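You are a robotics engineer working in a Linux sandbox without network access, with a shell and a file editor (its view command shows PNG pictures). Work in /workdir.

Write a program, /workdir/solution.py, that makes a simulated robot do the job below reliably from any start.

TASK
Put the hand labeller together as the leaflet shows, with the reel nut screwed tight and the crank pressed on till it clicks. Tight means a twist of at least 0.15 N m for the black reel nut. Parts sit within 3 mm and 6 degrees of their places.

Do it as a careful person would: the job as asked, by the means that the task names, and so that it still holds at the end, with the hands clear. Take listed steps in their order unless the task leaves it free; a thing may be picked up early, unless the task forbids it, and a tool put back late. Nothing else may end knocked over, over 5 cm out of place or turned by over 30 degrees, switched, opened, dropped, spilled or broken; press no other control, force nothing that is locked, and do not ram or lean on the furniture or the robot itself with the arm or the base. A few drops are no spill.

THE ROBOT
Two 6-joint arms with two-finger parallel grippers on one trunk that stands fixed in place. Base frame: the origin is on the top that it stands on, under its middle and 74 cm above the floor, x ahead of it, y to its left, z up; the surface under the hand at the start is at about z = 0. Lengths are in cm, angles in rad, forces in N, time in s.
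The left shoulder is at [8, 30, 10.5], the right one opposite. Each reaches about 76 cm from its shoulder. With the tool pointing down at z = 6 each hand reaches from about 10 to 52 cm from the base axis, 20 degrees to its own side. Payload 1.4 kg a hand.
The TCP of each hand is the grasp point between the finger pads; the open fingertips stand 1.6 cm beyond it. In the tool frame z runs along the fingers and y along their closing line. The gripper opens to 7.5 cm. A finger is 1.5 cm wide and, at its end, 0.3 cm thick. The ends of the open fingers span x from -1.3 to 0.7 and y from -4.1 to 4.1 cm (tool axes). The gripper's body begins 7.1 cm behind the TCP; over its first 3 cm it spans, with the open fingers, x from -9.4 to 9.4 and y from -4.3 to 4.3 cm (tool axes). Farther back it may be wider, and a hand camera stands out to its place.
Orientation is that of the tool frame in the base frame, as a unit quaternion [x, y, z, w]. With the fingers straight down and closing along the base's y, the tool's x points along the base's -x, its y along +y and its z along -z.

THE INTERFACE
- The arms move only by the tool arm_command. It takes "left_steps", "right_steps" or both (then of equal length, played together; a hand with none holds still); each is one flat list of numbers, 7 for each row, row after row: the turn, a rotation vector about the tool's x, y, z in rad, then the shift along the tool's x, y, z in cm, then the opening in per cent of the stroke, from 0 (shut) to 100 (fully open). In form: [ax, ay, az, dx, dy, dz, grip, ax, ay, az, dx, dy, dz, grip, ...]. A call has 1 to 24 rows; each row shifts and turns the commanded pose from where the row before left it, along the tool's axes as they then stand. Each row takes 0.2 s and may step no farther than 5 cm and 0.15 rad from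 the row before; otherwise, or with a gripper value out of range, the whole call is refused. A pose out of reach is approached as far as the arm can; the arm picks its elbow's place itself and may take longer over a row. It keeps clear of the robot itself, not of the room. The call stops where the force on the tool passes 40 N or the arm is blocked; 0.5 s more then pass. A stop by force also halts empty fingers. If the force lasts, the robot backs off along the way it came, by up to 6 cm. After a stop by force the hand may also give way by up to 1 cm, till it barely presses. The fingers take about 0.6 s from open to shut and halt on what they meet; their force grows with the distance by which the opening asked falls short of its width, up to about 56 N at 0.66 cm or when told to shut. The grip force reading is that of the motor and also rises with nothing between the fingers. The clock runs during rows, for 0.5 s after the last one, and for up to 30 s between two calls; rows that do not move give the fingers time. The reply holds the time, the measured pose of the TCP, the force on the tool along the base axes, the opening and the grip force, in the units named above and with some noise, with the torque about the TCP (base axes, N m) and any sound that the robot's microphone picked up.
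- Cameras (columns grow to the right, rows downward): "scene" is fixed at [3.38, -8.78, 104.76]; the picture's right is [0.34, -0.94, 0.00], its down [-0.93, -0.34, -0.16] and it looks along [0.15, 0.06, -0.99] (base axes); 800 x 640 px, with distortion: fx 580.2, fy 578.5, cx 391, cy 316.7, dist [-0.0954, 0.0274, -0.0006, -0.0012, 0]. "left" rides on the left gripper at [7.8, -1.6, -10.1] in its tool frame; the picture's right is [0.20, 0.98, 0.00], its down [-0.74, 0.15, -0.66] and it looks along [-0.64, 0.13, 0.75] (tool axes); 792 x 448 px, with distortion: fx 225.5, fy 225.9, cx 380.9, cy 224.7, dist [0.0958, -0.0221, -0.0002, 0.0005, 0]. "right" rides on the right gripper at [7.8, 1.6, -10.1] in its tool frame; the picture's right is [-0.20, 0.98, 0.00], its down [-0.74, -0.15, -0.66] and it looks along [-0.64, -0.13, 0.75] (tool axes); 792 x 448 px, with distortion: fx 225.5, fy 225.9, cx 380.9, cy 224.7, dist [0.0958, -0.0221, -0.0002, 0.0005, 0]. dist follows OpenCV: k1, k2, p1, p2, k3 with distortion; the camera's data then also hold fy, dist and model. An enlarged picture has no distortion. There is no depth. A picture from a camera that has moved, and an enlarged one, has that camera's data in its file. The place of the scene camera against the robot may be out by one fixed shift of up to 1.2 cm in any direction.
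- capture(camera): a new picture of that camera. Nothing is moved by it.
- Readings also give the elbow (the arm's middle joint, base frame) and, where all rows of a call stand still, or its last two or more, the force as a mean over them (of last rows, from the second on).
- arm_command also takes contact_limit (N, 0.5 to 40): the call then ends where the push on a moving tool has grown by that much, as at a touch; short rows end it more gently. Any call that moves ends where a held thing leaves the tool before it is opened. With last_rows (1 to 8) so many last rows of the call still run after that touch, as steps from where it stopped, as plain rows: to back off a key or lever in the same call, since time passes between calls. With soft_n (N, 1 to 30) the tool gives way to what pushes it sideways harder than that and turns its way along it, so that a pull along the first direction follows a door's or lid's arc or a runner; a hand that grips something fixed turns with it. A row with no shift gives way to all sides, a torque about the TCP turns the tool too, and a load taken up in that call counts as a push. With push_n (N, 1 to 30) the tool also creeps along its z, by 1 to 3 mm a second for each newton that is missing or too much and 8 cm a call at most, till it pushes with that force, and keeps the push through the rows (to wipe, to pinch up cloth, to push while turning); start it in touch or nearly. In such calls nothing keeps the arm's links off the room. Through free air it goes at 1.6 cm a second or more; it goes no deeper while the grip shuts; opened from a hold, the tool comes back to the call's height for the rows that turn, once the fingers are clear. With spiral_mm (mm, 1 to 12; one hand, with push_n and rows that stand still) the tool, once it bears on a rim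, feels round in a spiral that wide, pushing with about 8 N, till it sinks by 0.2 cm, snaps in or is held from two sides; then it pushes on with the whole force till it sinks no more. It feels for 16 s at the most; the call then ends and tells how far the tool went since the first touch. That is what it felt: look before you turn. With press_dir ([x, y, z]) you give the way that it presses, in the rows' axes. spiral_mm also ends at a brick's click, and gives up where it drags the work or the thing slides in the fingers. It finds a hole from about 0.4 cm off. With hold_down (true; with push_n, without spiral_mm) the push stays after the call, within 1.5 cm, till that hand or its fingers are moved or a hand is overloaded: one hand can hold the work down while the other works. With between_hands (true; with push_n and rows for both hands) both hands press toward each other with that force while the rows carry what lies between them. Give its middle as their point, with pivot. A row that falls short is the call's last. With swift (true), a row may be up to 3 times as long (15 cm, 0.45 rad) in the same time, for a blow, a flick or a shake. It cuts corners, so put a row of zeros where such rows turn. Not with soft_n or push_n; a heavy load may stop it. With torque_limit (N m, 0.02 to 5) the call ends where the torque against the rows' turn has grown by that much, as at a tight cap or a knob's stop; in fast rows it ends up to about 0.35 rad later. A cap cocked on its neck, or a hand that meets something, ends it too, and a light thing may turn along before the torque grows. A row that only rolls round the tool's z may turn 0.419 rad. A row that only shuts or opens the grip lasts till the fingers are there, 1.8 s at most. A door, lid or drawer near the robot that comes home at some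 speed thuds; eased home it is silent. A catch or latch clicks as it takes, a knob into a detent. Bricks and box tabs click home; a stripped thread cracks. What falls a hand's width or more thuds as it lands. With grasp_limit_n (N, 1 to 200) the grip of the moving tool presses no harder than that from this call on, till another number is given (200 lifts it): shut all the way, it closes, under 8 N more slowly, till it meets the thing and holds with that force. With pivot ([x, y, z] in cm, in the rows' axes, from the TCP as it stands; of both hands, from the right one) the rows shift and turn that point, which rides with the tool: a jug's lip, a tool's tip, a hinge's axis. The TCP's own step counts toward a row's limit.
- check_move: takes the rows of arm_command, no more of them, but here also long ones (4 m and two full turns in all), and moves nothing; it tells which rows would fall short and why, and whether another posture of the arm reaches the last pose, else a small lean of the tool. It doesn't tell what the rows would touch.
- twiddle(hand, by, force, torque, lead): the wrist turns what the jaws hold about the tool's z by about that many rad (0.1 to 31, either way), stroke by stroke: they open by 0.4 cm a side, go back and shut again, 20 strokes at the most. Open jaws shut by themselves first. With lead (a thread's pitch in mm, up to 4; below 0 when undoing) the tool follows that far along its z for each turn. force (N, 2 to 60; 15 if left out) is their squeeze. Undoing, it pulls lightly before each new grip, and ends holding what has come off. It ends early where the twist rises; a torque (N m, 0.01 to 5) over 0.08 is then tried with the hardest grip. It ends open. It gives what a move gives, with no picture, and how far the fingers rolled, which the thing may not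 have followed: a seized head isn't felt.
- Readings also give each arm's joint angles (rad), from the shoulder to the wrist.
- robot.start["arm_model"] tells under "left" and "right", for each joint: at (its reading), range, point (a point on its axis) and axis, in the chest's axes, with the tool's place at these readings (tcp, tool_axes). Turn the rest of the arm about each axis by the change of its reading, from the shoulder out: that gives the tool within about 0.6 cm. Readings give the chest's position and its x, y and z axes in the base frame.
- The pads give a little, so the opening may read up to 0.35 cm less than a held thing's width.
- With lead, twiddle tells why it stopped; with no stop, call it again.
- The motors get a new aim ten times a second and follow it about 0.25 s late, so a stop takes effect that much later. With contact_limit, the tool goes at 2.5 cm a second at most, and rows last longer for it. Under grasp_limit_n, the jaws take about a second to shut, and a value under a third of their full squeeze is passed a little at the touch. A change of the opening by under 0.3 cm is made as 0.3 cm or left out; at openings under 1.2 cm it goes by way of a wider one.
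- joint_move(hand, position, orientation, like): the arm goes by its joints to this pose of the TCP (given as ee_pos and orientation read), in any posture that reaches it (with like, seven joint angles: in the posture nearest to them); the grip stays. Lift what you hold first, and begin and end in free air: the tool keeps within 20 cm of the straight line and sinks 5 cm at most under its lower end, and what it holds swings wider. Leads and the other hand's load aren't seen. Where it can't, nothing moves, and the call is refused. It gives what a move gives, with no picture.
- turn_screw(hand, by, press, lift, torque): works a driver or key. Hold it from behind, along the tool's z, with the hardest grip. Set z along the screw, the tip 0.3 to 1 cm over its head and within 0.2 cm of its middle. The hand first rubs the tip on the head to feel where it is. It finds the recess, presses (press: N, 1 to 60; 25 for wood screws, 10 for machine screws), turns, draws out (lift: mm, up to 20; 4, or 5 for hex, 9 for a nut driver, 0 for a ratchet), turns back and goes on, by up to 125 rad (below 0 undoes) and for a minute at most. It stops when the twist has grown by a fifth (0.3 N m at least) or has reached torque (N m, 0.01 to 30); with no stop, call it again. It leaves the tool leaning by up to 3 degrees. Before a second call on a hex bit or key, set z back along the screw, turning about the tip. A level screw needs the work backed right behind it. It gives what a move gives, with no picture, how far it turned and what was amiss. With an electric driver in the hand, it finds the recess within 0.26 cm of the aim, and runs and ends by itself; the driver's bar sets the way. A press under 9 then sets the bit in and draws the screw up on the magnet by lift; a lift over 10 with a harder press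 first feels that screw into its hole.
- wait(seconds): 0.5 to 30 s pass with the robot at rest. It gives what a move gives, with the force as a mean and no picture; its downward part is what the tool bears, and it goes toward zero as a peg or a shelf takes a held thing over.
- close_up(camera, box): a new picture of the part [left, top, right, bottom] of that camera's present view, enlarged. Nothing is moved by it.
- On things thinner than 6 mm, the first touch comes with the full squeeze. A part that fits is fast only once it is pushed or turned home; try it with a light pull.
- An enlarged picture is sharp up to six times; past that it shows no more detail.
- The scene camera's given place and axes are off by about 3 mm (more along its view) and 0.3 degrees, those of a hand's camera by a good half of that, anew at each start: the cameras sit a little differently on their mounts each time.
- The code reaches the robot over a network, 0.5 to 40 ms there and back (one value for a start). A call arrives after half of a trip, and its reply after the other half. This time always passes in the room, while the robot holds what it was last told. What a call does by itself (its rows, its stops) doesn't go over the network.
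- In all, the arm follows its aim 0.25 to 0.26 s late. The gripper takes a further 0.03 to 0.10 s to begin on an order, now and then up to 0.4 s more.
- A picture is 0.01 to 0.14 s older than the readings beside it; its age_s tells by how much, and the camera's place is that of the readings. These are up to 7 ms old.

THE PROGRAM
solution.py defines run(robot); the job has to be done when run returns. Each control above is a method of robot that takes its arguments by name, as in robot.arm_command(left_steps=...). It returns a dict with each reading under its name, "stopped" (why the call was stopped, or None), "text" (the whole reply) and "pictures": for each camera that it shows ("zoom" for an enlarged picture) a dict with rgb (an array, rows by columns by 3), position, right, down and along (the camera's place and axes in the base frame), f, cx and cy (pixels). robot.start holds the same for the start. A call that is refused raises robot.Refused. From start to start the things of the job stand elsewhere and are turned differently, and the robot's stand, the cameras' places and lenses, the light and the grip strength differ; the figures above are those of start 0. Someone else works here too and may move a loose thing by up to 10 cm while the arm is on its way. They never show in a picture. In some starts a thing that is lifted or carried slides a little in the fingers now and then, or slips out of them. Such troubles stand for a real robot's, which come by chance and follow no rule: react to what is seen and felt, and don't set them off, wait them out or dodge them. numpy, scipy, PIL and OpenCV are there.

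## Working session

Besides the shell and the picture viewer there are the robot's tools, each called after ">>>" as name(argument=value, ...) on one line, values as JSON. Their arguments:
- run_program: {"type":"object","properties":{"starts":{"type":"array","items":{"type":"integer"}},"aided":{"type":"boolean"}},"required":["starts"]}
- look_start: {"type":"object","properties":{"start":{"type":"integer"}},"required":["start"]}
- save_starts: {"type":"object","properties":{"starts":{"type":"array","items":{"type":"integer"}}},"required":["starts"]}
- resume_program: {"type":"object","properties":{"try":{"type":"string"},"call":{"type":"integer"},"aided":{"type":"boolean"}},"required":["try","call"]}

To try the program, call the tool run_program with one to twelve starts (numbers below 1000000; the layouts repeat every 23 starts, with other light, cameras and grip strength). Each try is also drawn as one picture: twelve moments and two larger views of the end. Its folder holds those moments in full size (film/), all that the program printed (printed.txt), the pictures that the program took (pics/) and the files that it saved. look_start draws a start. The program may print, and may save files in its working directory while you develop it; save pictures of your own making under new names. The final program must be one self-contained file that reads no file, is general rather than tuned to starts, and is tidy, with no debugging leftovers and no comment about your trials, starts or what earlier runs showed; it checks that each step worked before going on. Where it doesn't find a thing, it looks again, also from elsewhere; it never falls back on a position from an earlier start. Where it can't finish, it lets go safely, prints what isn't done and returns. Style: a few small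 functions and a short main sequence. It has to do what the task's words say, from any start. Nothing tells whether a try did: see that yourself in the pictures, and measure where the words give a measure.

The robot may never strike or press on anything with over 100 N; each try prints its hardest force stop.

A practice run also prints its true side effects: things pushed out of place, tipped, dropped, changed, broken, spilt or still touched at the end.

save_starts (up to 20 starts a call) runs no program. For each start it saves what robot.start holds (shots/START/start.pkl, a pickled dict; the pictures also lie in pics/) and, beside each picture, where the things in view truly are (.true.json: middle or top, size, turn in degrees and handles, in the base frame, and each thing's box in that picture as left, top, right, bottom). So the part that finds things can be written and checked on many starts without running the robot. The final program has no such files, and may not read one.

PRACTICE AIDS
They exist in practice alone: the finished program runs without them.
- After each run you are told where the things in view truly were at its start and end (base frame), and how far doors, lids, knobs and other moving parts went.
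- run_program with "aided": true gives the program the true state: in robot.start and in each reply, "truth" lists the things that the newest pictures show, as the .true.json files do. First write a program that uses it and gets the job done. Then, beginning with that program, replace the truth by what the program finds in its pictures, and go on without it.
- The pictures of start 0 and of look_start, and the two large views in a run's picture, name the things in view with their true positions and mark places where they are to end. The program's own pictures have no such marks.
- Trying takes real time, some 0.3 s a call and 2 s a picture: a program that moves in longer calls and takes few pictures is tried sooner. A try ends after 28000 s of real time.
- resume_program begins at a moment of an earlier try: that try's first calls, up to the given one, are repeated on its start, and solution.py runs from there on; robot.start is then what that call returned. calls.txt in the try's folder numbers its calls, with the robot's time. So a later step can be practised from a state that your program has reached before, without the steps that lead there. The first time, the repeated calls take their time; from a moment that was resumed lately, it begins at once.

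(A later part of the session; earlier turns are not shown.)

```bash
mkdir -p /workdir/dev; cd /workdir; cat > dev/lib0.py <<'EOF'
import numpy as np, pickle, time, cv2
from scipy.spatial.transform import Rotation as Rot
np.set_printoptions(precision=3,suppress=True,linewidth=200)
def T(R=np.eye(3),p=(0,0,0)):
    M=np.eye(4); M[:3,:3]=R; M[:3,3]=p; return M
def rv(v): return Rot.from_rotvec(v).as_matrix()
def logR(R): return Rot.from_matrix(R).as_rotvec()
inv=np.linalg.inv
DOWN=np.diag([-1.,1,-1])
def down(yaw=0,pitch=0,roll=0):
    return rv([0,0,np.radians(yaw)])@DOWN@rv([0,np.radians(pitch),0])@rv([np.radians(roll),0,0])
def campose(p): return T(np.column_stack([p['right'],p['down'],p['along']]),p['position'])
def project(p,X):
    X=np.atleast_2d(X); C=inv(campose(p)); Y=X@C[:3,:3].T+C[:3,3]
    x,y=Y[:,0]/Y[:,2],Y[:,1]/Y[:,2]
    if 'dist' in p:
        k1,k2,p1,p2,k3=p['dist']; r2=x*x+y*y; s=1+k1*r2+k2*r2*r2+k3*r2**3
        x,y=x*s+2*p1*x*y+p2*(r2+2*x*x),y*s+p1*(r2+2*y*y)+2*p2*x*y
    return np.column_stack([p['f']*x+p['cx'],p.get('fy',p['f'])*y+p['cy']])
class Dev:
    def __init__(s,robot):
        s.robot=robot; s.r=robot.start; s.grip={'left':100,'right':100}; s.n=0; s.log=[]
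        s.cam={k:v for k,v in robot.start['pictures'].items()}
        s.mount={h:inv(s.pose(h))@campose(s.cam[h]) for h in ('left','right') if h in s.cam}
    def pose(s,h): return T(Rot.from_quat(s.r[h+'_orientation']).as_matrix(),s.r[h+'_ee_pos'])
    def cmd(s,h,rows,**k):
        s.r=s.robot.arm_command(**{h+'_steps':[float(v) for row in rows for v in row]},**k)
        if s.r['stopped']: print('STOPPED',s.r['stopped'])
        return s.r
    def rows(s,h,goal,step=3.0,turn=0.14,start=None):
        A=s.pose(h) if start is None else start
        w=logR(A[:3,:3].T@goal[:3,:3]); d=goal[:3,3]-A[:3,3]
        n=int(max(1,np.ceil(np.linalg.norm(w)/turn),np.ceil(np.linalg.norm(d)/step)))
        out=[]
        for i in range(n):
            R=A[:3,:3]@rv(w*i/n)
            out.append([*(w/n),*(R.T@d/n),s.grip[h]])
        return out
    def go(s,h,goal,fix=1,step=3.0,**k):
        for it in range(1+fix):
            rows=s.rows(h,goal,step)
            for i in range(0,len(rows),24):
                s.cmd(h,rows[i:i+24],**k)
                if s.r['stopped']: return s.r
        e=inv(goal)@s.pose(h)
        print('go',h,goal[:3,3],'err',e[:3,3],np.degrees(logR(e[:3,:3])),'q',s.r[h+'_joint angles'],'F',s.r[h+'_force'])
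        return s.r
    def setgrip(s,h,g,**k):
        s.grip[h]=g; s.cmd(h,[[0,0,0,0,0,0,g]],**k); print('grip',h,s.r[h+'_width'],s.r[h+'_grasp_force'])
    def keep(s,tag,cam,r):
        p=r['pictures'].get('zoom') or r['pictures'][cam]
        d=dict(tag=tag,cam=cam,pic=p,read={k:v for k,v in s.r.items() if k not in ('pictures','text')},truth=r.get('truth'))
        pickle.dump(d,open(f'p{s.n:03d}_{tag}.pkl','wb')); s.n+=1
        return p
    def shot(s,cam,tag=''): return s.keep(tag,cam,s.robot.capture(camera=cam))
    def view(s,cam):
        p=dict(s.cam[cam])
        if cam!='scene':
            C=s.pose(cam)@s.mount[cam]; p.update(right=C[:3,0],down=C[:3,1],along=C[:3,2],position=C[:3,3])
        return p
    def zoom(s,cam,X,k=6,tag=''):
        p=s.view(cam); H,W=p['rgb'].shape[:2]
        u,v=project(p,np.array(X,float))[0]
        w,h=W/k/2,H/k/2
        u=np.clip(u,w,W-w); v=np.clip(v,h,H-h)
        return s.keep(tag,cam,s.robot.close_up(camera=cam,box=[int(u-w),int(v-h),int(u+w),int(v+h)]))
EOF
cat > solution.py <<'EOF'
exec(open('/workdir/dev/lib0.py').read())
def run(robot):
    d=Dev(robot)
    tr={t['name']+str(i) if 'roller' in t['name'] else t['name']:t for i,t in enumerate(robot.start['truth'])}
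    d.go('left',T(down(60),[25,55,20]))
    d.go('right',T(down(-60),[25,-55,20]))
    d.shot('scene','clear')
    for n,t in tr.items():
        if 'leaflet' in n or 'board' in n: continue
        d.zoom('scene',t['centre'],6,'s_'+n.replace(' ','_'))
    B=np.array(tr['labeller base']['centre'])
    for dy in (-8,8): d.zoom('scene',B+[0,dy,-2],6,'s_base')
    d.zoom('scene',B+[0,0,-2],3.5,'s_base')
    # right hand: look at parts
    for n in ('crank','black drive drum','blue take-up spool','black reel nut','steel peel plate'):
        c=np.array(tr[n]['centre'])
        for yaw in (0,60) if n!='crank' else (-70,0,70):
            d.go('right',T(down(yaw),[c[0],c[1],14]),fix=0)
            d.go('right',T(down(yaw),[c[0],c[1],8.0]))
            d.shot('right',n.replace(' ','_'))
            d.zoom('right',c,4,n.replace(' ','_'))
        d.go('right',T(down(yaw),[c[0],c[1],14]),fix=0)
    for x,y,z,yaw in ((28,0,14,0),(28,8,11,30),(24,-3,9,20),(34,4,12,0),(30,-2,9,70),(26,4,18,45)):
        d.go('right',T(down(yaw),[x,y,z]))
        d.shot('right','base')
        d.zoom('right',B+[0,0,-2],2,'base')
        for dy in (-8,0,8): d.zoom('right',B+[0,dy,-1],4,'base')
EOF
```

```text
(no output)
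```

>>> run_program(starts=[0], aided=true)

```text
start 0: the program ran to its end; ended at 62 s after 122 calls; force stops 0; side effects: none; picture: runs/004_start0/film.png
truly, at the start (base frame, cm): labeller base middle [28.6, 4.4, 4.3], turned -89.0 degrees; grey reel hub middle [28.6, 34.9, 2.1], turned 35.0 degrees; ampoule label roll middle [39.4, 22.7, 1.9], turned -20.0 degrees; red reel cover middle [11.9, 13.0, 1.1], turned 162.0 degrees; white guide roller middle [14.0, 31.3, 1.4], turned 13.0 degrees; white guide roller middle [16.1, -5.1, 2.2], turned 174.0 degrees; steel peel plate middle [41.7, -1.5, 2.5], turned -89.0 degrees; blue take-up spool middle [38.6, -21.1, 2.3], turned -54.0 degrees; black drive drum middle [39.3, -14.0, 2.8], turned -89.0 degrees; orange ampoule nest middle [9.0, -11.6, 0.8], turned 116.0 degrees; black reel nut middle [39.3, 3.4, 1.5], turned -45.0 degrees; crank middle [29.4, -30.2, 1.1], turned 23.0 degrees; labeller work board middle [30.6, 4.4, 1.0], turned -89.0 degrees; labeller leaflet middle [57.5, 3.0, 13.3], turned -90.0 degrees
truly, at the end (base frame, cm): labeller base middle [28.6, 4.4, 4.3], turned -89.0 degrees; grey reel hub middle [28.6, 34.9, 2.1], turned 35.0 degrees; ampoule label roll middle [39.4, 22.7, 1.9], turned -20.0 degrees; red reel cover middle [11.9, 13.0, 1.1], turned 162.0 degrees; white guide roller middle [14.0, 31.3, 1.4], turned 13.0 degrees; white guide roller middle [16.1, -5.1, 2.2], turned 174.0 degrees; steel peel plate middle [41.7, -1.5, 2.5], turned -89.0 degrees; blue take-up spool middle [38.6, -21.1, 2.3], turned -54.0 degrees; black drive drum middle [39.3, -14.0, 2.8], turned -89.0 degrees; orange ampoule nest middle [9.0, -11.6, 0.8], turned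 116.0 degrees; black reel nut middle [39.3, 3.4, 1.5], turned -45.0 degrees; crank middle [29.4, -30.2, 1.1], turned 23.0 degrees; labeller work board middle [30.6, 4.4, 1.0], turned -89.0 degrees; labeller leaflet middle [57.5, 3.0, 13.3], turned -90.0 degrees; red tape gun middle [19.9, 78.5, 2.9], turned 0.0 degrees
.213, 1.573, -0.7] F [-1.2, -1.0, -0.2]
go right [ 38.6 -21.1  14. ] err [-0.012  0.019  0.09 ] [ 0.157 -0.042 -0.414] q [0.353, 0.386, 0.0, 1.309, 1.445, 1.574, -0.702] F [-1.6, -0.7, -2.2]
go right [39.3  3.4 14. ] err [  0.3  -16.07   0.24] [ -0.234  -1.404 -40.6  ] q [0.506, 0.572, 0.0, 1.031, 1.513, 1.571, -0.202] F [-5.1, -3.0, -2.2]
go right [39.3  3.4  8. ] err [ 0.3  -8.   -2.61] [ -0.922  -2.074 -20.392] q [0.628, 0.761, 0.0, 0.843, 1.497, 1.573, 0.272] F [-3.8, -3.5, -2.4]
go right [39.3  3.4 14. ] err [ 6.796 -3.808  3.43 ] [ 0.316 -2.652 39.24 ] q [0.63, 0.771, 0.0, 0.827, 1.497, 1.573, 0.269] F [-3.7, -3.8, -2.5]
go right [39.3  3.4  8. ] err [ 5.587 -2.983 -1.85 ] [ 0.446 -3.093 31.864] q [0.668, 0.812, 0.0, 0.784, 1.492, 1.573, 0.176] F [-4.9, -3.7, -2.7]
go right [39.3  3.4 14. ] err [ 5.527 -2.868  4.13 ] [ 0.345 -3.15  31.03 ] q [0.672, 0.812, 0.0, 0.784, 1.492, 1.571, 0.168] F [-3.6, -3.3, -2.1]
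go right [41.7 -1.5 14. ] err [ 2.79 -1.42  4.25] [ -1.042  -2.547 -28.706] q [0.672, 0.81, 0.0, 0.789, 1.494, 1.573, 0.171] F [5.0, 4.0, 1.0]
go right [41.7 -1.5  8. ] err [ 1.92 -0.93 -0.95] [ -1.266  -2.648 -17.959] q [0.651, 0.848, 0.0, 0.754, 1.487, 1.573, 0.339] F [-1.9, -2.3, -2.6]
go right [41.7 -1.5 14. ] err [1.816 1.145 5.05 ] [ 0.13  -3.036 41.217] q [0.651, 0.848, 0.0, 0.754, 1.487, 1.571, 0.325] F [-0.6, -0.5, 0.0]
go right [41.7 -1.5  8. ] err [ 1.521  0.935 -0.59 ] [ 0.404 -3.26  34.199] q [0.661, 0.869, 0.0, 0.73, 1.485, 1.573, 0.211] F [-5.7, -5.1, -2.6]
go right [41.7 -1.5 14. ] err [1.525 0.921 5.31 ] [ 0.26  -3.472 32.918] q [0.661, 0.869, 0.0, 0.728, 1.485, 1.569, 0.188] F [3.7, 2.3, -0.5]
go right [28.  0. 14.] err [ 0.18 -0.06  0.03] [ 0.229  0.458 -0.115] q [0.85, 0.522, 0.0, 1.107, 1.52, 1.567, 0.848] F [0.8, 1.3, 0.9]
go right [28.  8. 11.] err [ 2.716 -4.344 -1.69 ] [-0.548 -0.624 19.445] q [0.911, 0.63, 0.0, 0.983, 1.515, 1.569, 0.724] F [-2.4, -3.0, -2.1]
go right [24. -3.  9.] err [ 0.097 -0.092 -0.02 ] [ 0.113  0.02  -0.149] q [0.911, 0.344, 0.0, 1.56, 1.239, 1.573, 0.559] F [2.7, 3.4, 0.3]
go right [34.  4. 12.] err [ 1.57 -0.96  0.66] [-1.719 -1.834 -4.585] q [0.826, 0.738, 0.0, 0.855, 1.504, 1.573, 0.745] F [-0.9, -1.1, -1.3]
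go right [30. -2.  9.] err [0.043 0.059 0.03 ] [-0.094 -0.066  0.11 ] q [0.901, 0.546, 0.0, 1.265, 1.328, 1.569, -0.319] F [-1.2, -1.9, -1.5]
go right [26.  4. 18.] err [ 0.559 -3.387  4.73 ] [ -0.215  -1.58  -12.485] q [0.962, 0.618, 0.0, 0.977, 1.518, 1.569, -0.044] F [-1.7, -2.9, -2.2]
```

```bash
cd /workdir; cat > dev/sheet.py <<'EOF'
import sys,pickle,numpy as np,cv2,os
def load(f):
    if f.endswith('.pkl'): return pickle.load(open(f,'rb'))['pic']['rgb']
    return cv2.imread(f)[:,:,::-1]
def sheet(files,out,cols=2,scale=1.0,gain=1.0,crop=None):
    ims=[]
    for f in files:
        a=load(f) if isinstance(f,str) else f
        if crop:
            H,W=a.shape[:2]; a=a[max(0,H//2-crop//2):H//2+crop//2,max(0,W//2-crop//2):W//2+crop//2]
        a=cv2.resize(np.clip(a*float(gain),0,255).astype(np.uint8),None,fx=scale,fy=scale,interpolation=cv2.INTER_AREA if scale<1 else cv2.INTER_CUBIC)
        if isinstance(f,str): cv2.putText(a,os.path.basename(f)[:22],(3,12),0,0.4,(255,255,0),1)
        ims.append(a)
    H=max(a.shape[0] for a in ims); W=max(a.shape[1] for a in ims)
    rows=-(-len(ims)//cols); S=np.zeros((rows*H,cols*W,3),np.uint8)
    for i,a in enumerate(ims): S[i//cols*H:i//cols*H+a.shape[0],i%cols*W:i%cols*W+a.shape[1]]=a
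    cv2.imwrite(out,S[:,:,::-1])
if __name__=='__main__':
    import argparse
    p=argparse.ArgumentParser(); p.add_argument('files',nargs='+'); p.add_argument('-o',default='/workdir/pics/s.png'); p.add_argument('-c',type=int,default=2); p.add_argument('-s',type=float,default=1); p.add_argument('-g',type=float,default=1); p.add_argument('-k',type=int)
    a=p.parse_args(); sheet(a.files,a.o,a.c,a.s,a.g,a.k)
EOF
cd runs/004_start0; ls *.pkl | tr '\n' ' '; python3 /workdir/dev/sheet.py p00[2-9]* p01[0-2]* -c 4 -k 380 -g 1.4 -o /workdir/pics/s1.png;  python3 /workdir/dev/sheet.py p017* p019* p021* p023* p025* p027* -c 2 -g 1.5 -o /workdir/pics/s2.png
```

```text
p000_clear.pkl p001_s_labeller_base.pkl p002_s_grey_reel_hub.pkl p003_s_ampoule_label_roll.pkl p004_s_red_reel_cover.pkl p005_s_white_guide_roller4.pkl p006_s_white_guide_roller5.pkl p007_s_steel_peel_plate.pkl p008_s_blue_take-up_spool.pkl p009_s_black_drive_drum.pkl p010_s_orange_ampoule_nest.pkl p011_s_black_reel_nut.pkl p012_s_crank.pkl p013_s_base.pkl p014_s_base.pkl p015_s_base.pkl p016_crank.pkl p017_crank.pkl p018_crank.pkl p019_crank.pkl p020_crank.pkl p021_crank.pkl p022_black_drive_drum.pkl p023_black_drive_drum.pkl p024_black_drive_drum.pkl p025_black_drive_drum.pkl p026_blue_take-up_spool.pkl p027_blue_take-up_spool.pkl p028_blue_take-up_spool.pkl p029_blue_take-up_spool.pkl p030_black_reel_nut.pkl p031_black_reel_nut.pkl p032_black_reel_nut.pkl p033_black_reel_nut.pkl p034_steel_peel_plate.pkl p035_steel_peel_plate.pkl p036_steel_peel_plate.pkl p037_steel_peel_plate.pkl p038_base.pkl p039_base.pkl p040_base.pkl p041_base.pkl p042_base.pkl p043_base.pkl p044_base.pkl p045_base.pkl p046_base.pkl p047_base.pkl p048_base.pkl p049_base.pkl p050_base.pkl p051_base.pkl p052_base.pkl p053_base.pkl p054_base.pkl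 p055_base.pkl p056_base.pkl p057_base.pkl p058_base.pkl p059_base.pkl p060_base.pkl p061_base.pkl p062_base.pkl p063_base.pkl p064_base.pkl p065_base.pkl p066_base.pkl p067_base.pkl 
```

View /workdir/pics/s1.png

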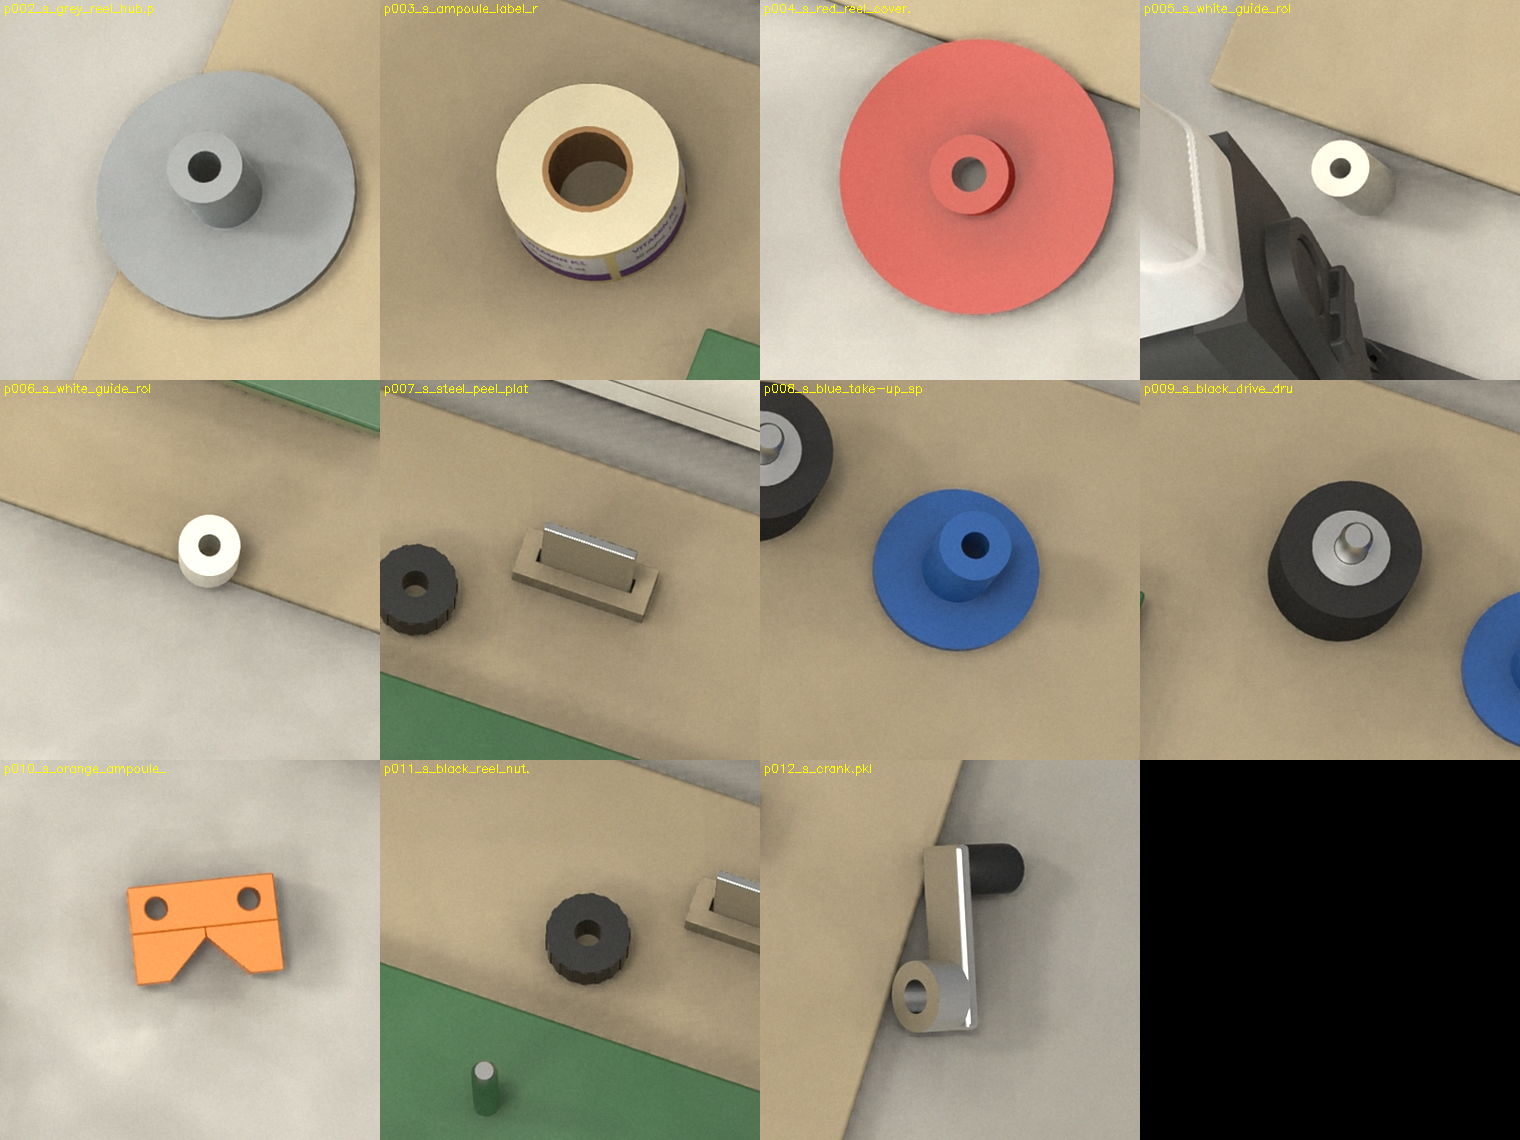

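View /workdir/pics/s2.png

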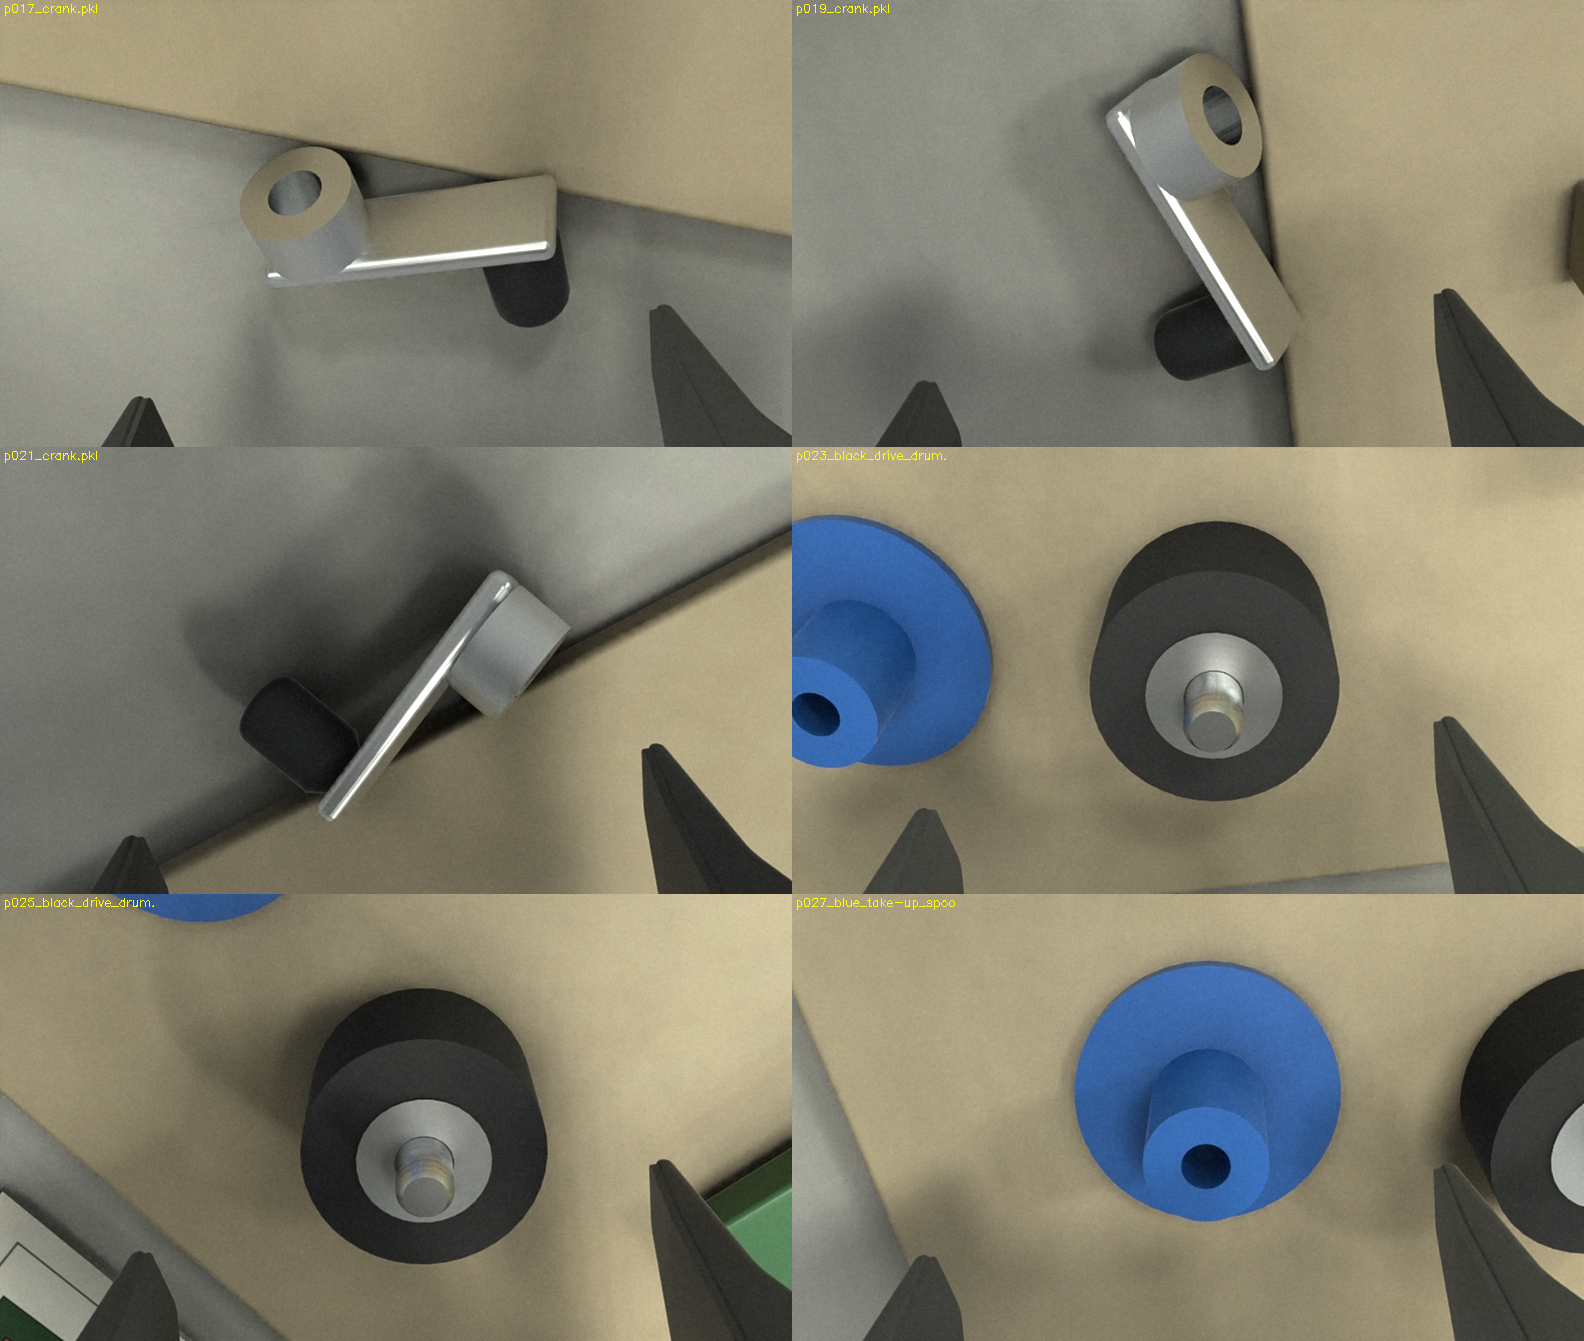

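```bash
cd /workdir/runs/004_start0; python3 /workdir/dev/sheet.py p013* p014* -c 2 -g 1.5 -o /workdir/pics/s1.png;  python3 /workdir/dev/sheet.py p048* p050* p051* p052* p060* p062* -c 2 -g 1.5 -o /workdir/pics/s2.png
```

```text
(no output)
```

View /workdir/pics/s1.png

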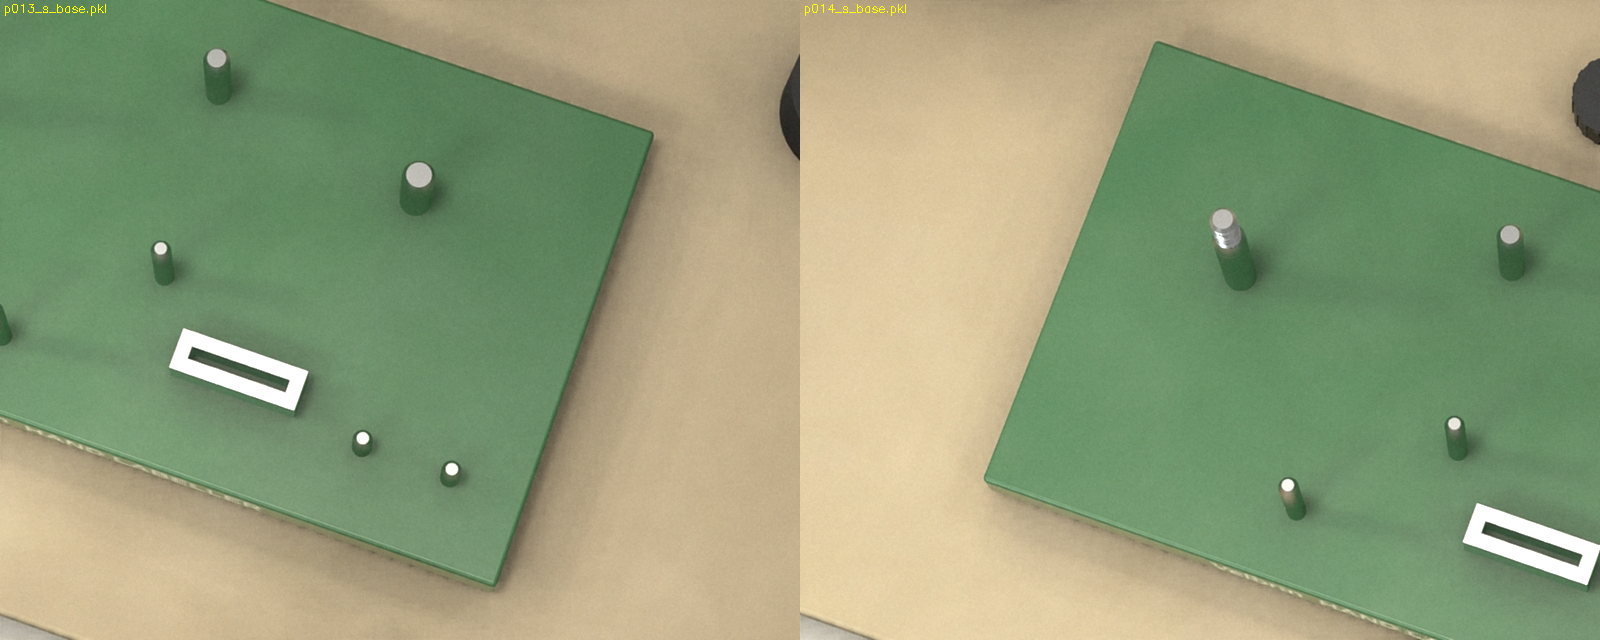

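View /workdir/pics/s2.png

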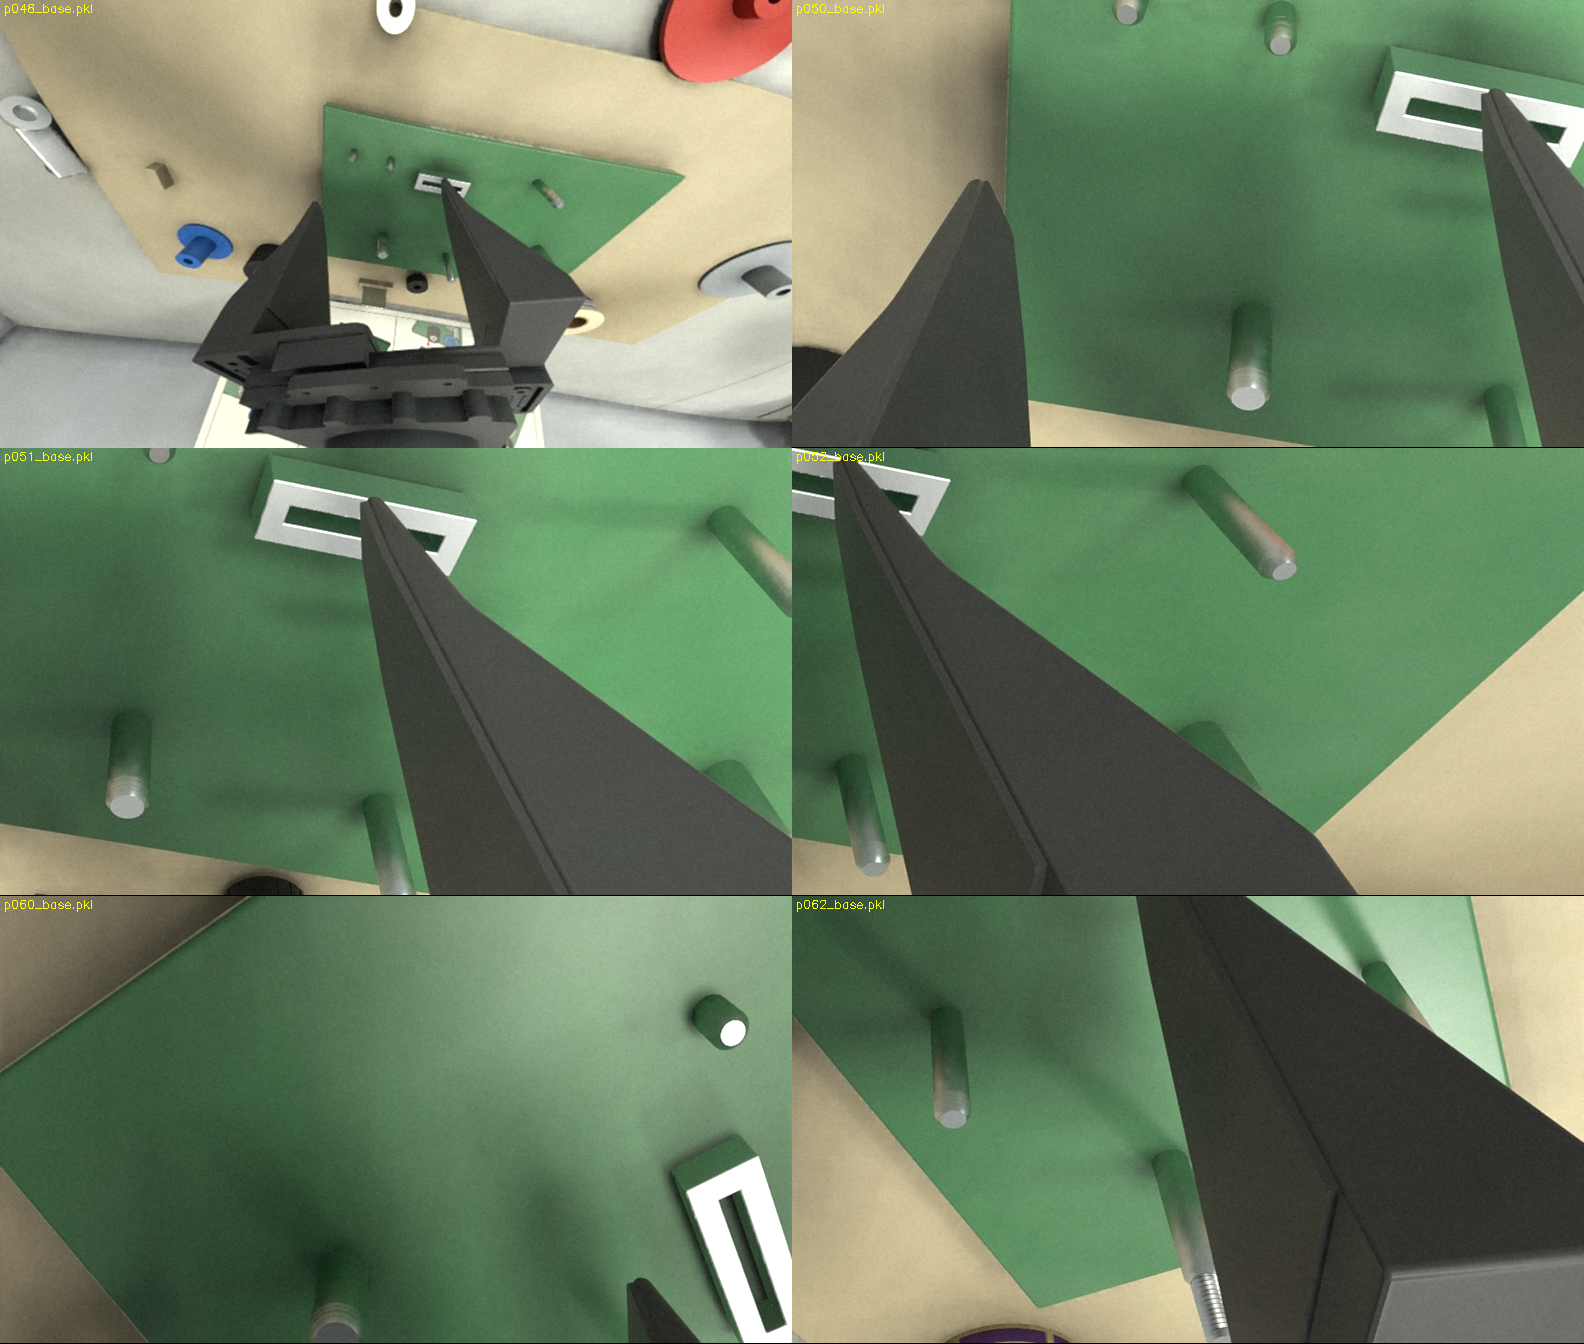

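```bash
cd /workdir; cat > /tmp/a.py <<'EOF'
exec(open('/workdir/dev/lib0.py').read())
def ray(p,u,v):
    C=campose(p); return C[:3,3],C[:3,:3]@np.array([(u-p['cx'])/p['f'],(v-p['cy'])/p['f'],1])
def onz(p,u,v,z):
    o,d=ray(p,u,v); return o+d*(z-o[2])/d[2]
A=pickle.load(open('runs/004_start0/p013_s_base.pkl','rb'))['pic']; B=pickle.load(open('runs/004_start0/p014_s_base.pkl','rb'))['pic']
for z in (1.8,2.0):
    c=np.array([onz(A,654,132,z),onz(A,496,583,z),onz(B,184,478,z),onz(B,356,41,z)])
    print(z,np.linalg.norm(c-np.roll(c,1,0),axis=1),c.mean(0))
o=c.mean(0); ex=(c[0]+c[1]-c[2]-c[3]); ex/=np.linalg.norm(ex); ey=np.cross([0,0,1],ex); print(np.degrees(np.arctan2(ex[1],ex[0])))
loc=lambda X:np.array([(X-o)@ex,(X-o)@ey,X[2]-0.8])
for n,p,foot,top in [('spool',A,(219,92),(217,58)),('drum',A,(415,199),(419,175)),('r2',A,(164,275),(161,248)),('n1',A,(362,447),(363,438)),('n2',A,(450,478),(452,469)),('reel',B,(441,275),(422,219)),('r1',B,(497,510),(488,485))]:
    F=onz(p,*foot,2.0); oo,d=ray(p,*top); t=np.dot(F[:2]-oo[:2],d[:2])/np.dot(d[:2],d[:2]); print(n,loc(F),loc(oo+t*d))
for z in (3.0,):
  print([loc(onz(A,u,v,z)) for u,v in [(184,328),(308,372),(294,410),(170,367),(192,347),(290,381),(286,393),(188,358)]])
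EOF
python3 /tmp/a.py; grep -a '^go' runs/004_start0/printed.txt | head -12 | cut -c1-170
```

```text
1.8 [26.003 14.906 26.008 14.898] [29.464  4.154  1.8  ]
2.0 [25.952 14.877 25.958 14.869] [29.413  4.129  2.   ]
-89.27999788221459
spool [-0.001  4.202  1.2  ] [-0.006  4.2    4.488]
drum [6.782 2.998 1.2  ] [6.799 3.001 3.786]
r2 [ 0.359 -1.802  1.2  ] [ 0.368 -1.797  4.312]
n1 [ 7.799 -4.843  1.2  ] [ 7.798 -4.844  2.495]
n2 [10.615 -4.861  1.2  ] [10.608 -4.862  2.542]
reel [-7.829  1.212  1.2  ] [-7.87   1.182  6.609]
r1 [-3.638 -5.195  1.2  ] [-3.657 -5.21   4.328]
[array([ 1.598, -3.383,  2.2  ]), array([ 5.563, -3.421,  2.2  ]), array([ 5.554, -4.661,  2.2  ]), array([ 1.607, -4.654,  2.2  ]), array([ 2.022, -3.855,  2.2  ]), array([ 5.145, -3.862,  2.2  ]), array([ 5.154, -4.249,  2.2  ]), array([ 2.023, -4.214,  2.2  ])]
go left [25. 55. 20.] err [ 4.435 -7.838  2.83 ] [ 0.104 -0.871 18.633] q [-0.642, 0.253, 0.0, 1.351, 1.525, 1.571, 0.08] F [2.9, 1.5, 1.3]
go right [ 25. -55.  20.] err [5.237 9.109 2.73 ] [ -0.188  -0.557 -21.355] q [-0.593, 0.248, 0.0, 1.354, 1.529, 1.569, 0.082] F [1.5, -1.1, -0.3]
go right [ 29.4 -30.2  14. ] err [ 0.084 -0.172  0.05 ] [ 0.038  0.254 -0.204] q [-0.175, -0.079, 0.0, 1.843, 1.377, 1.566, 1.042] F [2.4, -0.8, 1.5]
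go right [ 29.4 -30.2   8. ] err [-0.066  0.093 -0.02 ] [-0.094  0.066  0.209] q [-0.175, -0.052, 0.0, 2.056, 1.136, 1.569, 1.051] F [-0.1, -0.2, 0.5]
go right [ 29.4 -30.2  14. ] err [-0.24 -0.08  0.24] [0.    0.    0.573] q [-0.012, 0.031, 0.0, 1.744, 1.367, 1.571, -0.002] F [-0.3, -0.1, -1.7]
go right [ 29.4 -30.2   8. ] err [ 0.16 -0.02  0.13] [ 0.     0.344 -0.115] q [-0.007, 0.04, 0.0, 1.972, 1.136, 1.571, -0.01] F [2.6, -0.1, 0.5]
go right [ 29.4 -30.2  14. ] err [ 0.04  -0.036  0.13 ] [0.094 0.066 0.11 ] q [0.157, -0.077, 0.0, 1.845, 1.372, 1.573, -1.063] F [-0.6, -0.9, -2.0]
go right [ 29.4 -30.2   8. ] err [ 0.019 -0.007  0.12 ] [ 0.094  0.066 -0.05 ] q [0.159, -0.058, 0.0, 2.066, 1.133, 1.573, -1.063] F [-0.8, -1.5, -0.6]
go right [ 29.4 -30.2  14. ] err [-0.11  -0.098  0.26 ] [ 0.094  0.066 -0.05 ] q [0.161, -0.072, 0.0, 1.847, 1.365, 1.573, -1.063] F [-0.1, -0.5, -1.5]
go right [ 39.3 -14.   14. ] err [-0.14  0.08 -0.11] [-1.031 -1.146 -0.458] q [0.4, 0.552, 0.0, 1.051, 1.513, 1.562, 0.391] F [-4.9, -2.6, -3.0]
go right [ 39.3 -14.    8. ] err [-0.1   0.   -0.13] [0.229 0.115 0.115] q [0.401, 0.553, 0.0, 1.288, 1.302, 1.573, 0.403] F [-4.6, -2.4, -1.0]
go right [ 39.3 -14.   14. ] err [-0.168 -0.192  0.35 ] [ 0.328 -0.34   0.667] q [0.506, 0.557, 0.0, 1.063, 1.513, 1.571, -0.529] F [-1.8, -1.5, -2.0]
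```

```bash
cd /workdir; cat > /tmp/a.py <<'EOF'
exec(open('/workdir/dev/lib0.py').read())
import glob
st=pickle.load(open('shots/0/start.pkl','rb'))
m=st['arm_model']['right']; idx=[0,1,3,4,5,6]
def fk(m,q):
    M=T(np.array(m['tool_axes']).T,m['tcp']); A=np.eye(4)
    for i in range(7):
        a=np.array(m['axis'][i]); 
        if not a.any(): continue
        a=a/np.linalg.norm(a)
        R=rv(a*(q[i]-m['at'][i])); p=np.array(m['point'][i]); A=A@T(R,p-R@p)
    return T(np.eye(3),st['chest position'])@A@M
for f in sorted(glob.glob('runs/004_start0/p0*.pkl'))[16::4]:
    r=pickle.load(open(f,'rb'))['read']
    P=fk(m,r['right_joint angles']); Q=T(Rot.from_quat(r['right_orientation']).as_matrix(),r['right_ee_pos'])
    print(P[:3,3]-Q[:3,3],np.degrees(logR(P[:3,:3].T@Q[:3,:3])))
q0=[0,0,0,0,0,np.pi/2,0]
for h in ('left','right'):
    m=st['arm_model'][h]; A=np.eye(4)
    for i in range(7):
        a=np.array(m['axis'][i]); 
        if not a.any(): continue
        a=a/np.linalg.norm(a); p=np.array(m['point'][i])
        print(i,A[:3,:3]@a,A[:3,:3]@p+A[:3,3])
        R=rv(a*(q0[i]-m['at'][i]));  A=A@T(R,p-R@p)
    print(fk(m,q0))
EOF
python3 /tmp/a.py
```

```text
[ 0.043 -0.029  0.003] [ 0.031  0.026 -0.038]
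[0.001 0.027 0.04 ] [ 0.005 -0.036 -0.038]
[-0.024 -0.045 -0.018] [-0.099 -0.093 -0.043]
[0.021 0.012 0.04 ] [-0.02  -0.005 -0.043]
[ 0.02  -0.017 -0.014] [-0.005 -0.015  0.055]
[-0.02  -0.006  0.04 ] [-0.003  0.063 -0.015]
[-0.011 -0.019  0.005] [ 0.048  0.017 -0.004]
[-0.055 -0.02   0.056] [-0.055 -0.005  0.157]
[ 0.01   0.004 -0.017] [-0.044  0.019  0.016]
[ 0.01   0.004 -0.017] [-0.044  0.019  0.016]
[ 0.021 -0.003  0.009] [-0.01   0.063  0.05 ]
[-0.019  0.03   0.07 ] [-0.046  0.102  0.008]
[-0.01   0.042  0.027] [-0.012  0.046  0.152]
0 [ 0.  0. -1.] [ 6.   30.   -4.09]
1 [-0.  1.  0.] [ 8.    29.998 -0.   ]
3 [-0.  1.  0.] [ 7.994 30.002 26.402]
4 [-0.  1.  0.] [ 1.997 29.993 50.909]
5 [-1. -0. -0.] [-1.955 29.999 58.3  ]
6 [ 0.  0. -1.] [ 2.002 30.    61.839]
[[ 1.    -0.    -0.     6.395]
 [ 0.     1.    -0.    29.987]
 [ 0.     0.     1.    85.456]
 [ 0.     0.     0.     1.   ]]
0 [0. 0. 1.] [  6.   -30.    -4.09]
1 [0. 1. 0.] [  8.    -29.998  -0.   ]
3 [ 0.  1. -0.] [  8.003 -30.002  26.402]
4 [ 0.  1. -0.] [  1.997 -30.003  50.898]
5 [ 1. -0. -0.] [ -1.953 -29.999  58.301]
6 [ 0. -0.  1.] [  1.996 -29.998  61.829]
[[  1.     -0.      0.      6.404]
 [  0.      1.     -0.    -30.007]
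 [ -0.      0.      1.     85.453]
 [  0.      0.      0.      1.   ]]
```

```bash
cd /workdir; cat > /tmp/ik.py <<'EOF'
exec(open('/workdir/dev/lib0.py').read())
LO=np.array([-2.58,-1.536,0.035,-1.536,-1.536,-2.059]); HI=np.array([3.02,2.059,3.054,1.536,1.536,2.059])
def ik(h,P):
    s=1 if h=='left' else -1
    R=P[:3,:3]; W=P[:3,3]-16.65*R[:,2]-4.4*R[:,0]-[6,30*s,10.5]
    az=np.arctan2(W[1],W[0]); Rl=rv([0,0,-az])@R
    z=Rl[:,2]; pitch=np.arctan2(z[0],z[2])%(2*np.pi); yaw=-np.arcsin(z[1])
    E=(rv([0,pitch,0])@rv([yaw,0,0])).T@Rl; roll=np.arctan2(E[1,0],E[0,0])
    u=np.hypot(W[0],W[1])-2-7.4*np.sin(pitch); v=W[2]-7.4*np.cos(pitch)
    a,b=26.4,np.hypot(6,24.5); c=(u*u+v*v-a*a-b*b)/(2*a*b)
    if abs(c)>1: return None
    e=np.arccos(c); q1=np.arctan2(u,v)-np.arctan2(b*np.sin(e),a+b*c); q2=e+np.arctan2(6,24.5)
    return np.array([az,q1,q2,pitch-q1-q2,yaw,roll])
if __name__=='__main__':
    import glob
    for f in sorted(glob.glob('runs/004_start0/p0*.pkl'))[16::12]:
        r=pickle.load(open(f,'rb'))['read']
        for h in ('left','right'):
            Q=T(Rot.from_quat(r[h+'_orientation']).as_matrix(),r[h+'_ee_pos']); print(h,ik(h,Q),r[h+'_joint angles'])
    for yaw in (0,90):
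      for tilt in (-45,-30,-15,0,10,20,30,45,60,90):
        out=[]
        for z in (2,6,10,14,18):
            ok=[]
            for r in np.arange(0,75,0.5):
                q=ik('right',T(rv([0,-np.radians(tilt),0])@down(yaw),[6+r,-30,z]))
                if q is not None and (q>LO+0.05).all() and (q<HI-0.05).all(): ok.append(r)
            out.append((min(ok),max(ok)) if ok else None)
        print('yaw',yaw,'tilt out',tilt,[tuple(map(float,o)) if o else None for o in out])
EOF
python3 /tmp/ik.py
```

```text
left [ 0.643  0.25   1.353  1.523 -0.002 -0.079] [-0.644, 0.251, 0.0, 1.353, 1.525, 1.571, 0.08]
right [-0.174 -0.053  2.056  1.138 -0.002  1.051] [-0.175, -0.052, 0.0, 2.056, 1.136, 1.569, 1.051]
left [ 0.643  0.249  1.354  1.524 -0.002 -0.081] [-0.644, 0.25, 0.0, 1.353, 1.525, 1.571, 0.08]
right [ 0.351  0.388  1.54   1.213  0.002 -0.701] [0.351, 0.389, 0.0, 1.539, 1.213, 1.573, -0.7]
left [ 0.643  0.249  1.354  1.524 -0.002 -0.081] [-0.644, 0.25, 0.0, 1.353, 1.525, 1.571, 0.08]
right [ 0.85   0.524  1.103  1.523 -0.003  0.848] [0.85, 0.522, 0.0, 1.107, 1.52, 1.567, 0.848]
left [ 0.643  0.249  1.353  1.525 -0.002 -0.081] [-0.644, 0.25, 0.0, 1.353, 1.525, 1.571, 0.08]
right [0.911 0.343 1.559 1.241 0.001 0.559] [0.911, 0.344, 0.0, 1.56, 1.239, 1.573, 0.559]
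left [ 0.643  0.249  1.353  1.525 -0.002 -0.081] [-0.644, 0.25, 0.0, 1.353, 1.525, 1.571, 0.08]
right [ 0.961  0.617  0.978  1.519 -0.002 -0.042] [0.962, 0.618, 0.0, 0.977, 1.518, 1.569, -0.044]
yaw 0 tilt out -45 [(0.0, 19.0), (0.0, 12.5), None, None, None]
yaw 0 tilt out -30 [(0.0, 27.5), (0.0, 22.0), None, None, None]
yaw 0 tilt out -15 [(0.0, 37.0), (0.0, 33.5), (6.5, 26.5), None, None]
yaw 0 tilt out 0 [(0.0, 46.0), (1.5, 43.5), (5.0, 40.0), (11.0, 34.0), None]
yaw 0 tilt out 10 [(0.5, 50.5), (2.5, 49.0), (5.0, 46.5), (8.5, 43.0), (14.5, 37.0)]
yaw 0 tilt out 20 [(2.0, 55.0), (3.0, 53.5), (4.5, 52.0), (7.0, 49.5), (10.5, 46.0)]
yaw 0 tilt out 30 [(6.0, 59.5), (5.0, 58.0), (5.0, 56.5), (6.0, 54.5), (8.0, 51.5)]
yaw 0 tilt out 45 [(13.5, 66.0), (11.0, 65.0), (9.0, 63.5), (9.0, 61.5), (9.0, 59.5)]
yaw 0 tilt out 60 [(27.5, 71.5), (18.0, 70.5), (16.0, 69.5), (13.0, 68.0), (12.5, 66.5)]
yaw 0 tilt out 90 [(52.0, 74.5), (46.0, 74.5), (35.0, 74.5), (32.0, 74.5), (23.5, 74.5)]
yaw 90 tilt out -45 [(0.0, 17.5), None, None, None, None]
yaw 90 tilt out -30 [(0.0, 28.5), (4.5, 20.5), None, None, None]
yaw 90 tilt out -15 [(0.0, 40.5), (4.0, 36.0), (13.0, 27.5), None, None]
yaw 90 tilt out 0 [(0.0, 50.0), (4.0, 47.5), (8.5, 44.0), (15.0, 38.0), None]
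yaw 90 tilt out 10 [(0.0, 55.0), (4.5, 53.5), (7.5, 51.5), (11.5, 48.0), (17.0, 42.5)]
yaw 90 tilt out 20 [(0.0, 59.5), (6.5, 58.0), (8.5, 56.5), (10.5, 54.5), (13.5, 51.0)]
yaw 90 tilt out 30 [(0.0, 63.5), (8.5, 62.5), (10.0, 61.0), (11.0, 59.0), (12.5, 56.5)]
yaw 90 tilt out 45 [(0.0, 69.5), (11.0, 68.5), (12.0, 67.5), (13.0, 66.0), (13.5, 64.0)]
yaw 90 tilt out 60 [(0.0, 74.0), (12.5, 73.5), (14.5, 72.5), (15.0, 71.5), (15.5, 70.0)]
yaw 90 tilt out 90 [(0.0, 74.5), (2.5, 74.5), (9.5, 74.5), (35.0, 74.5), (32.0, 74.5)]
```

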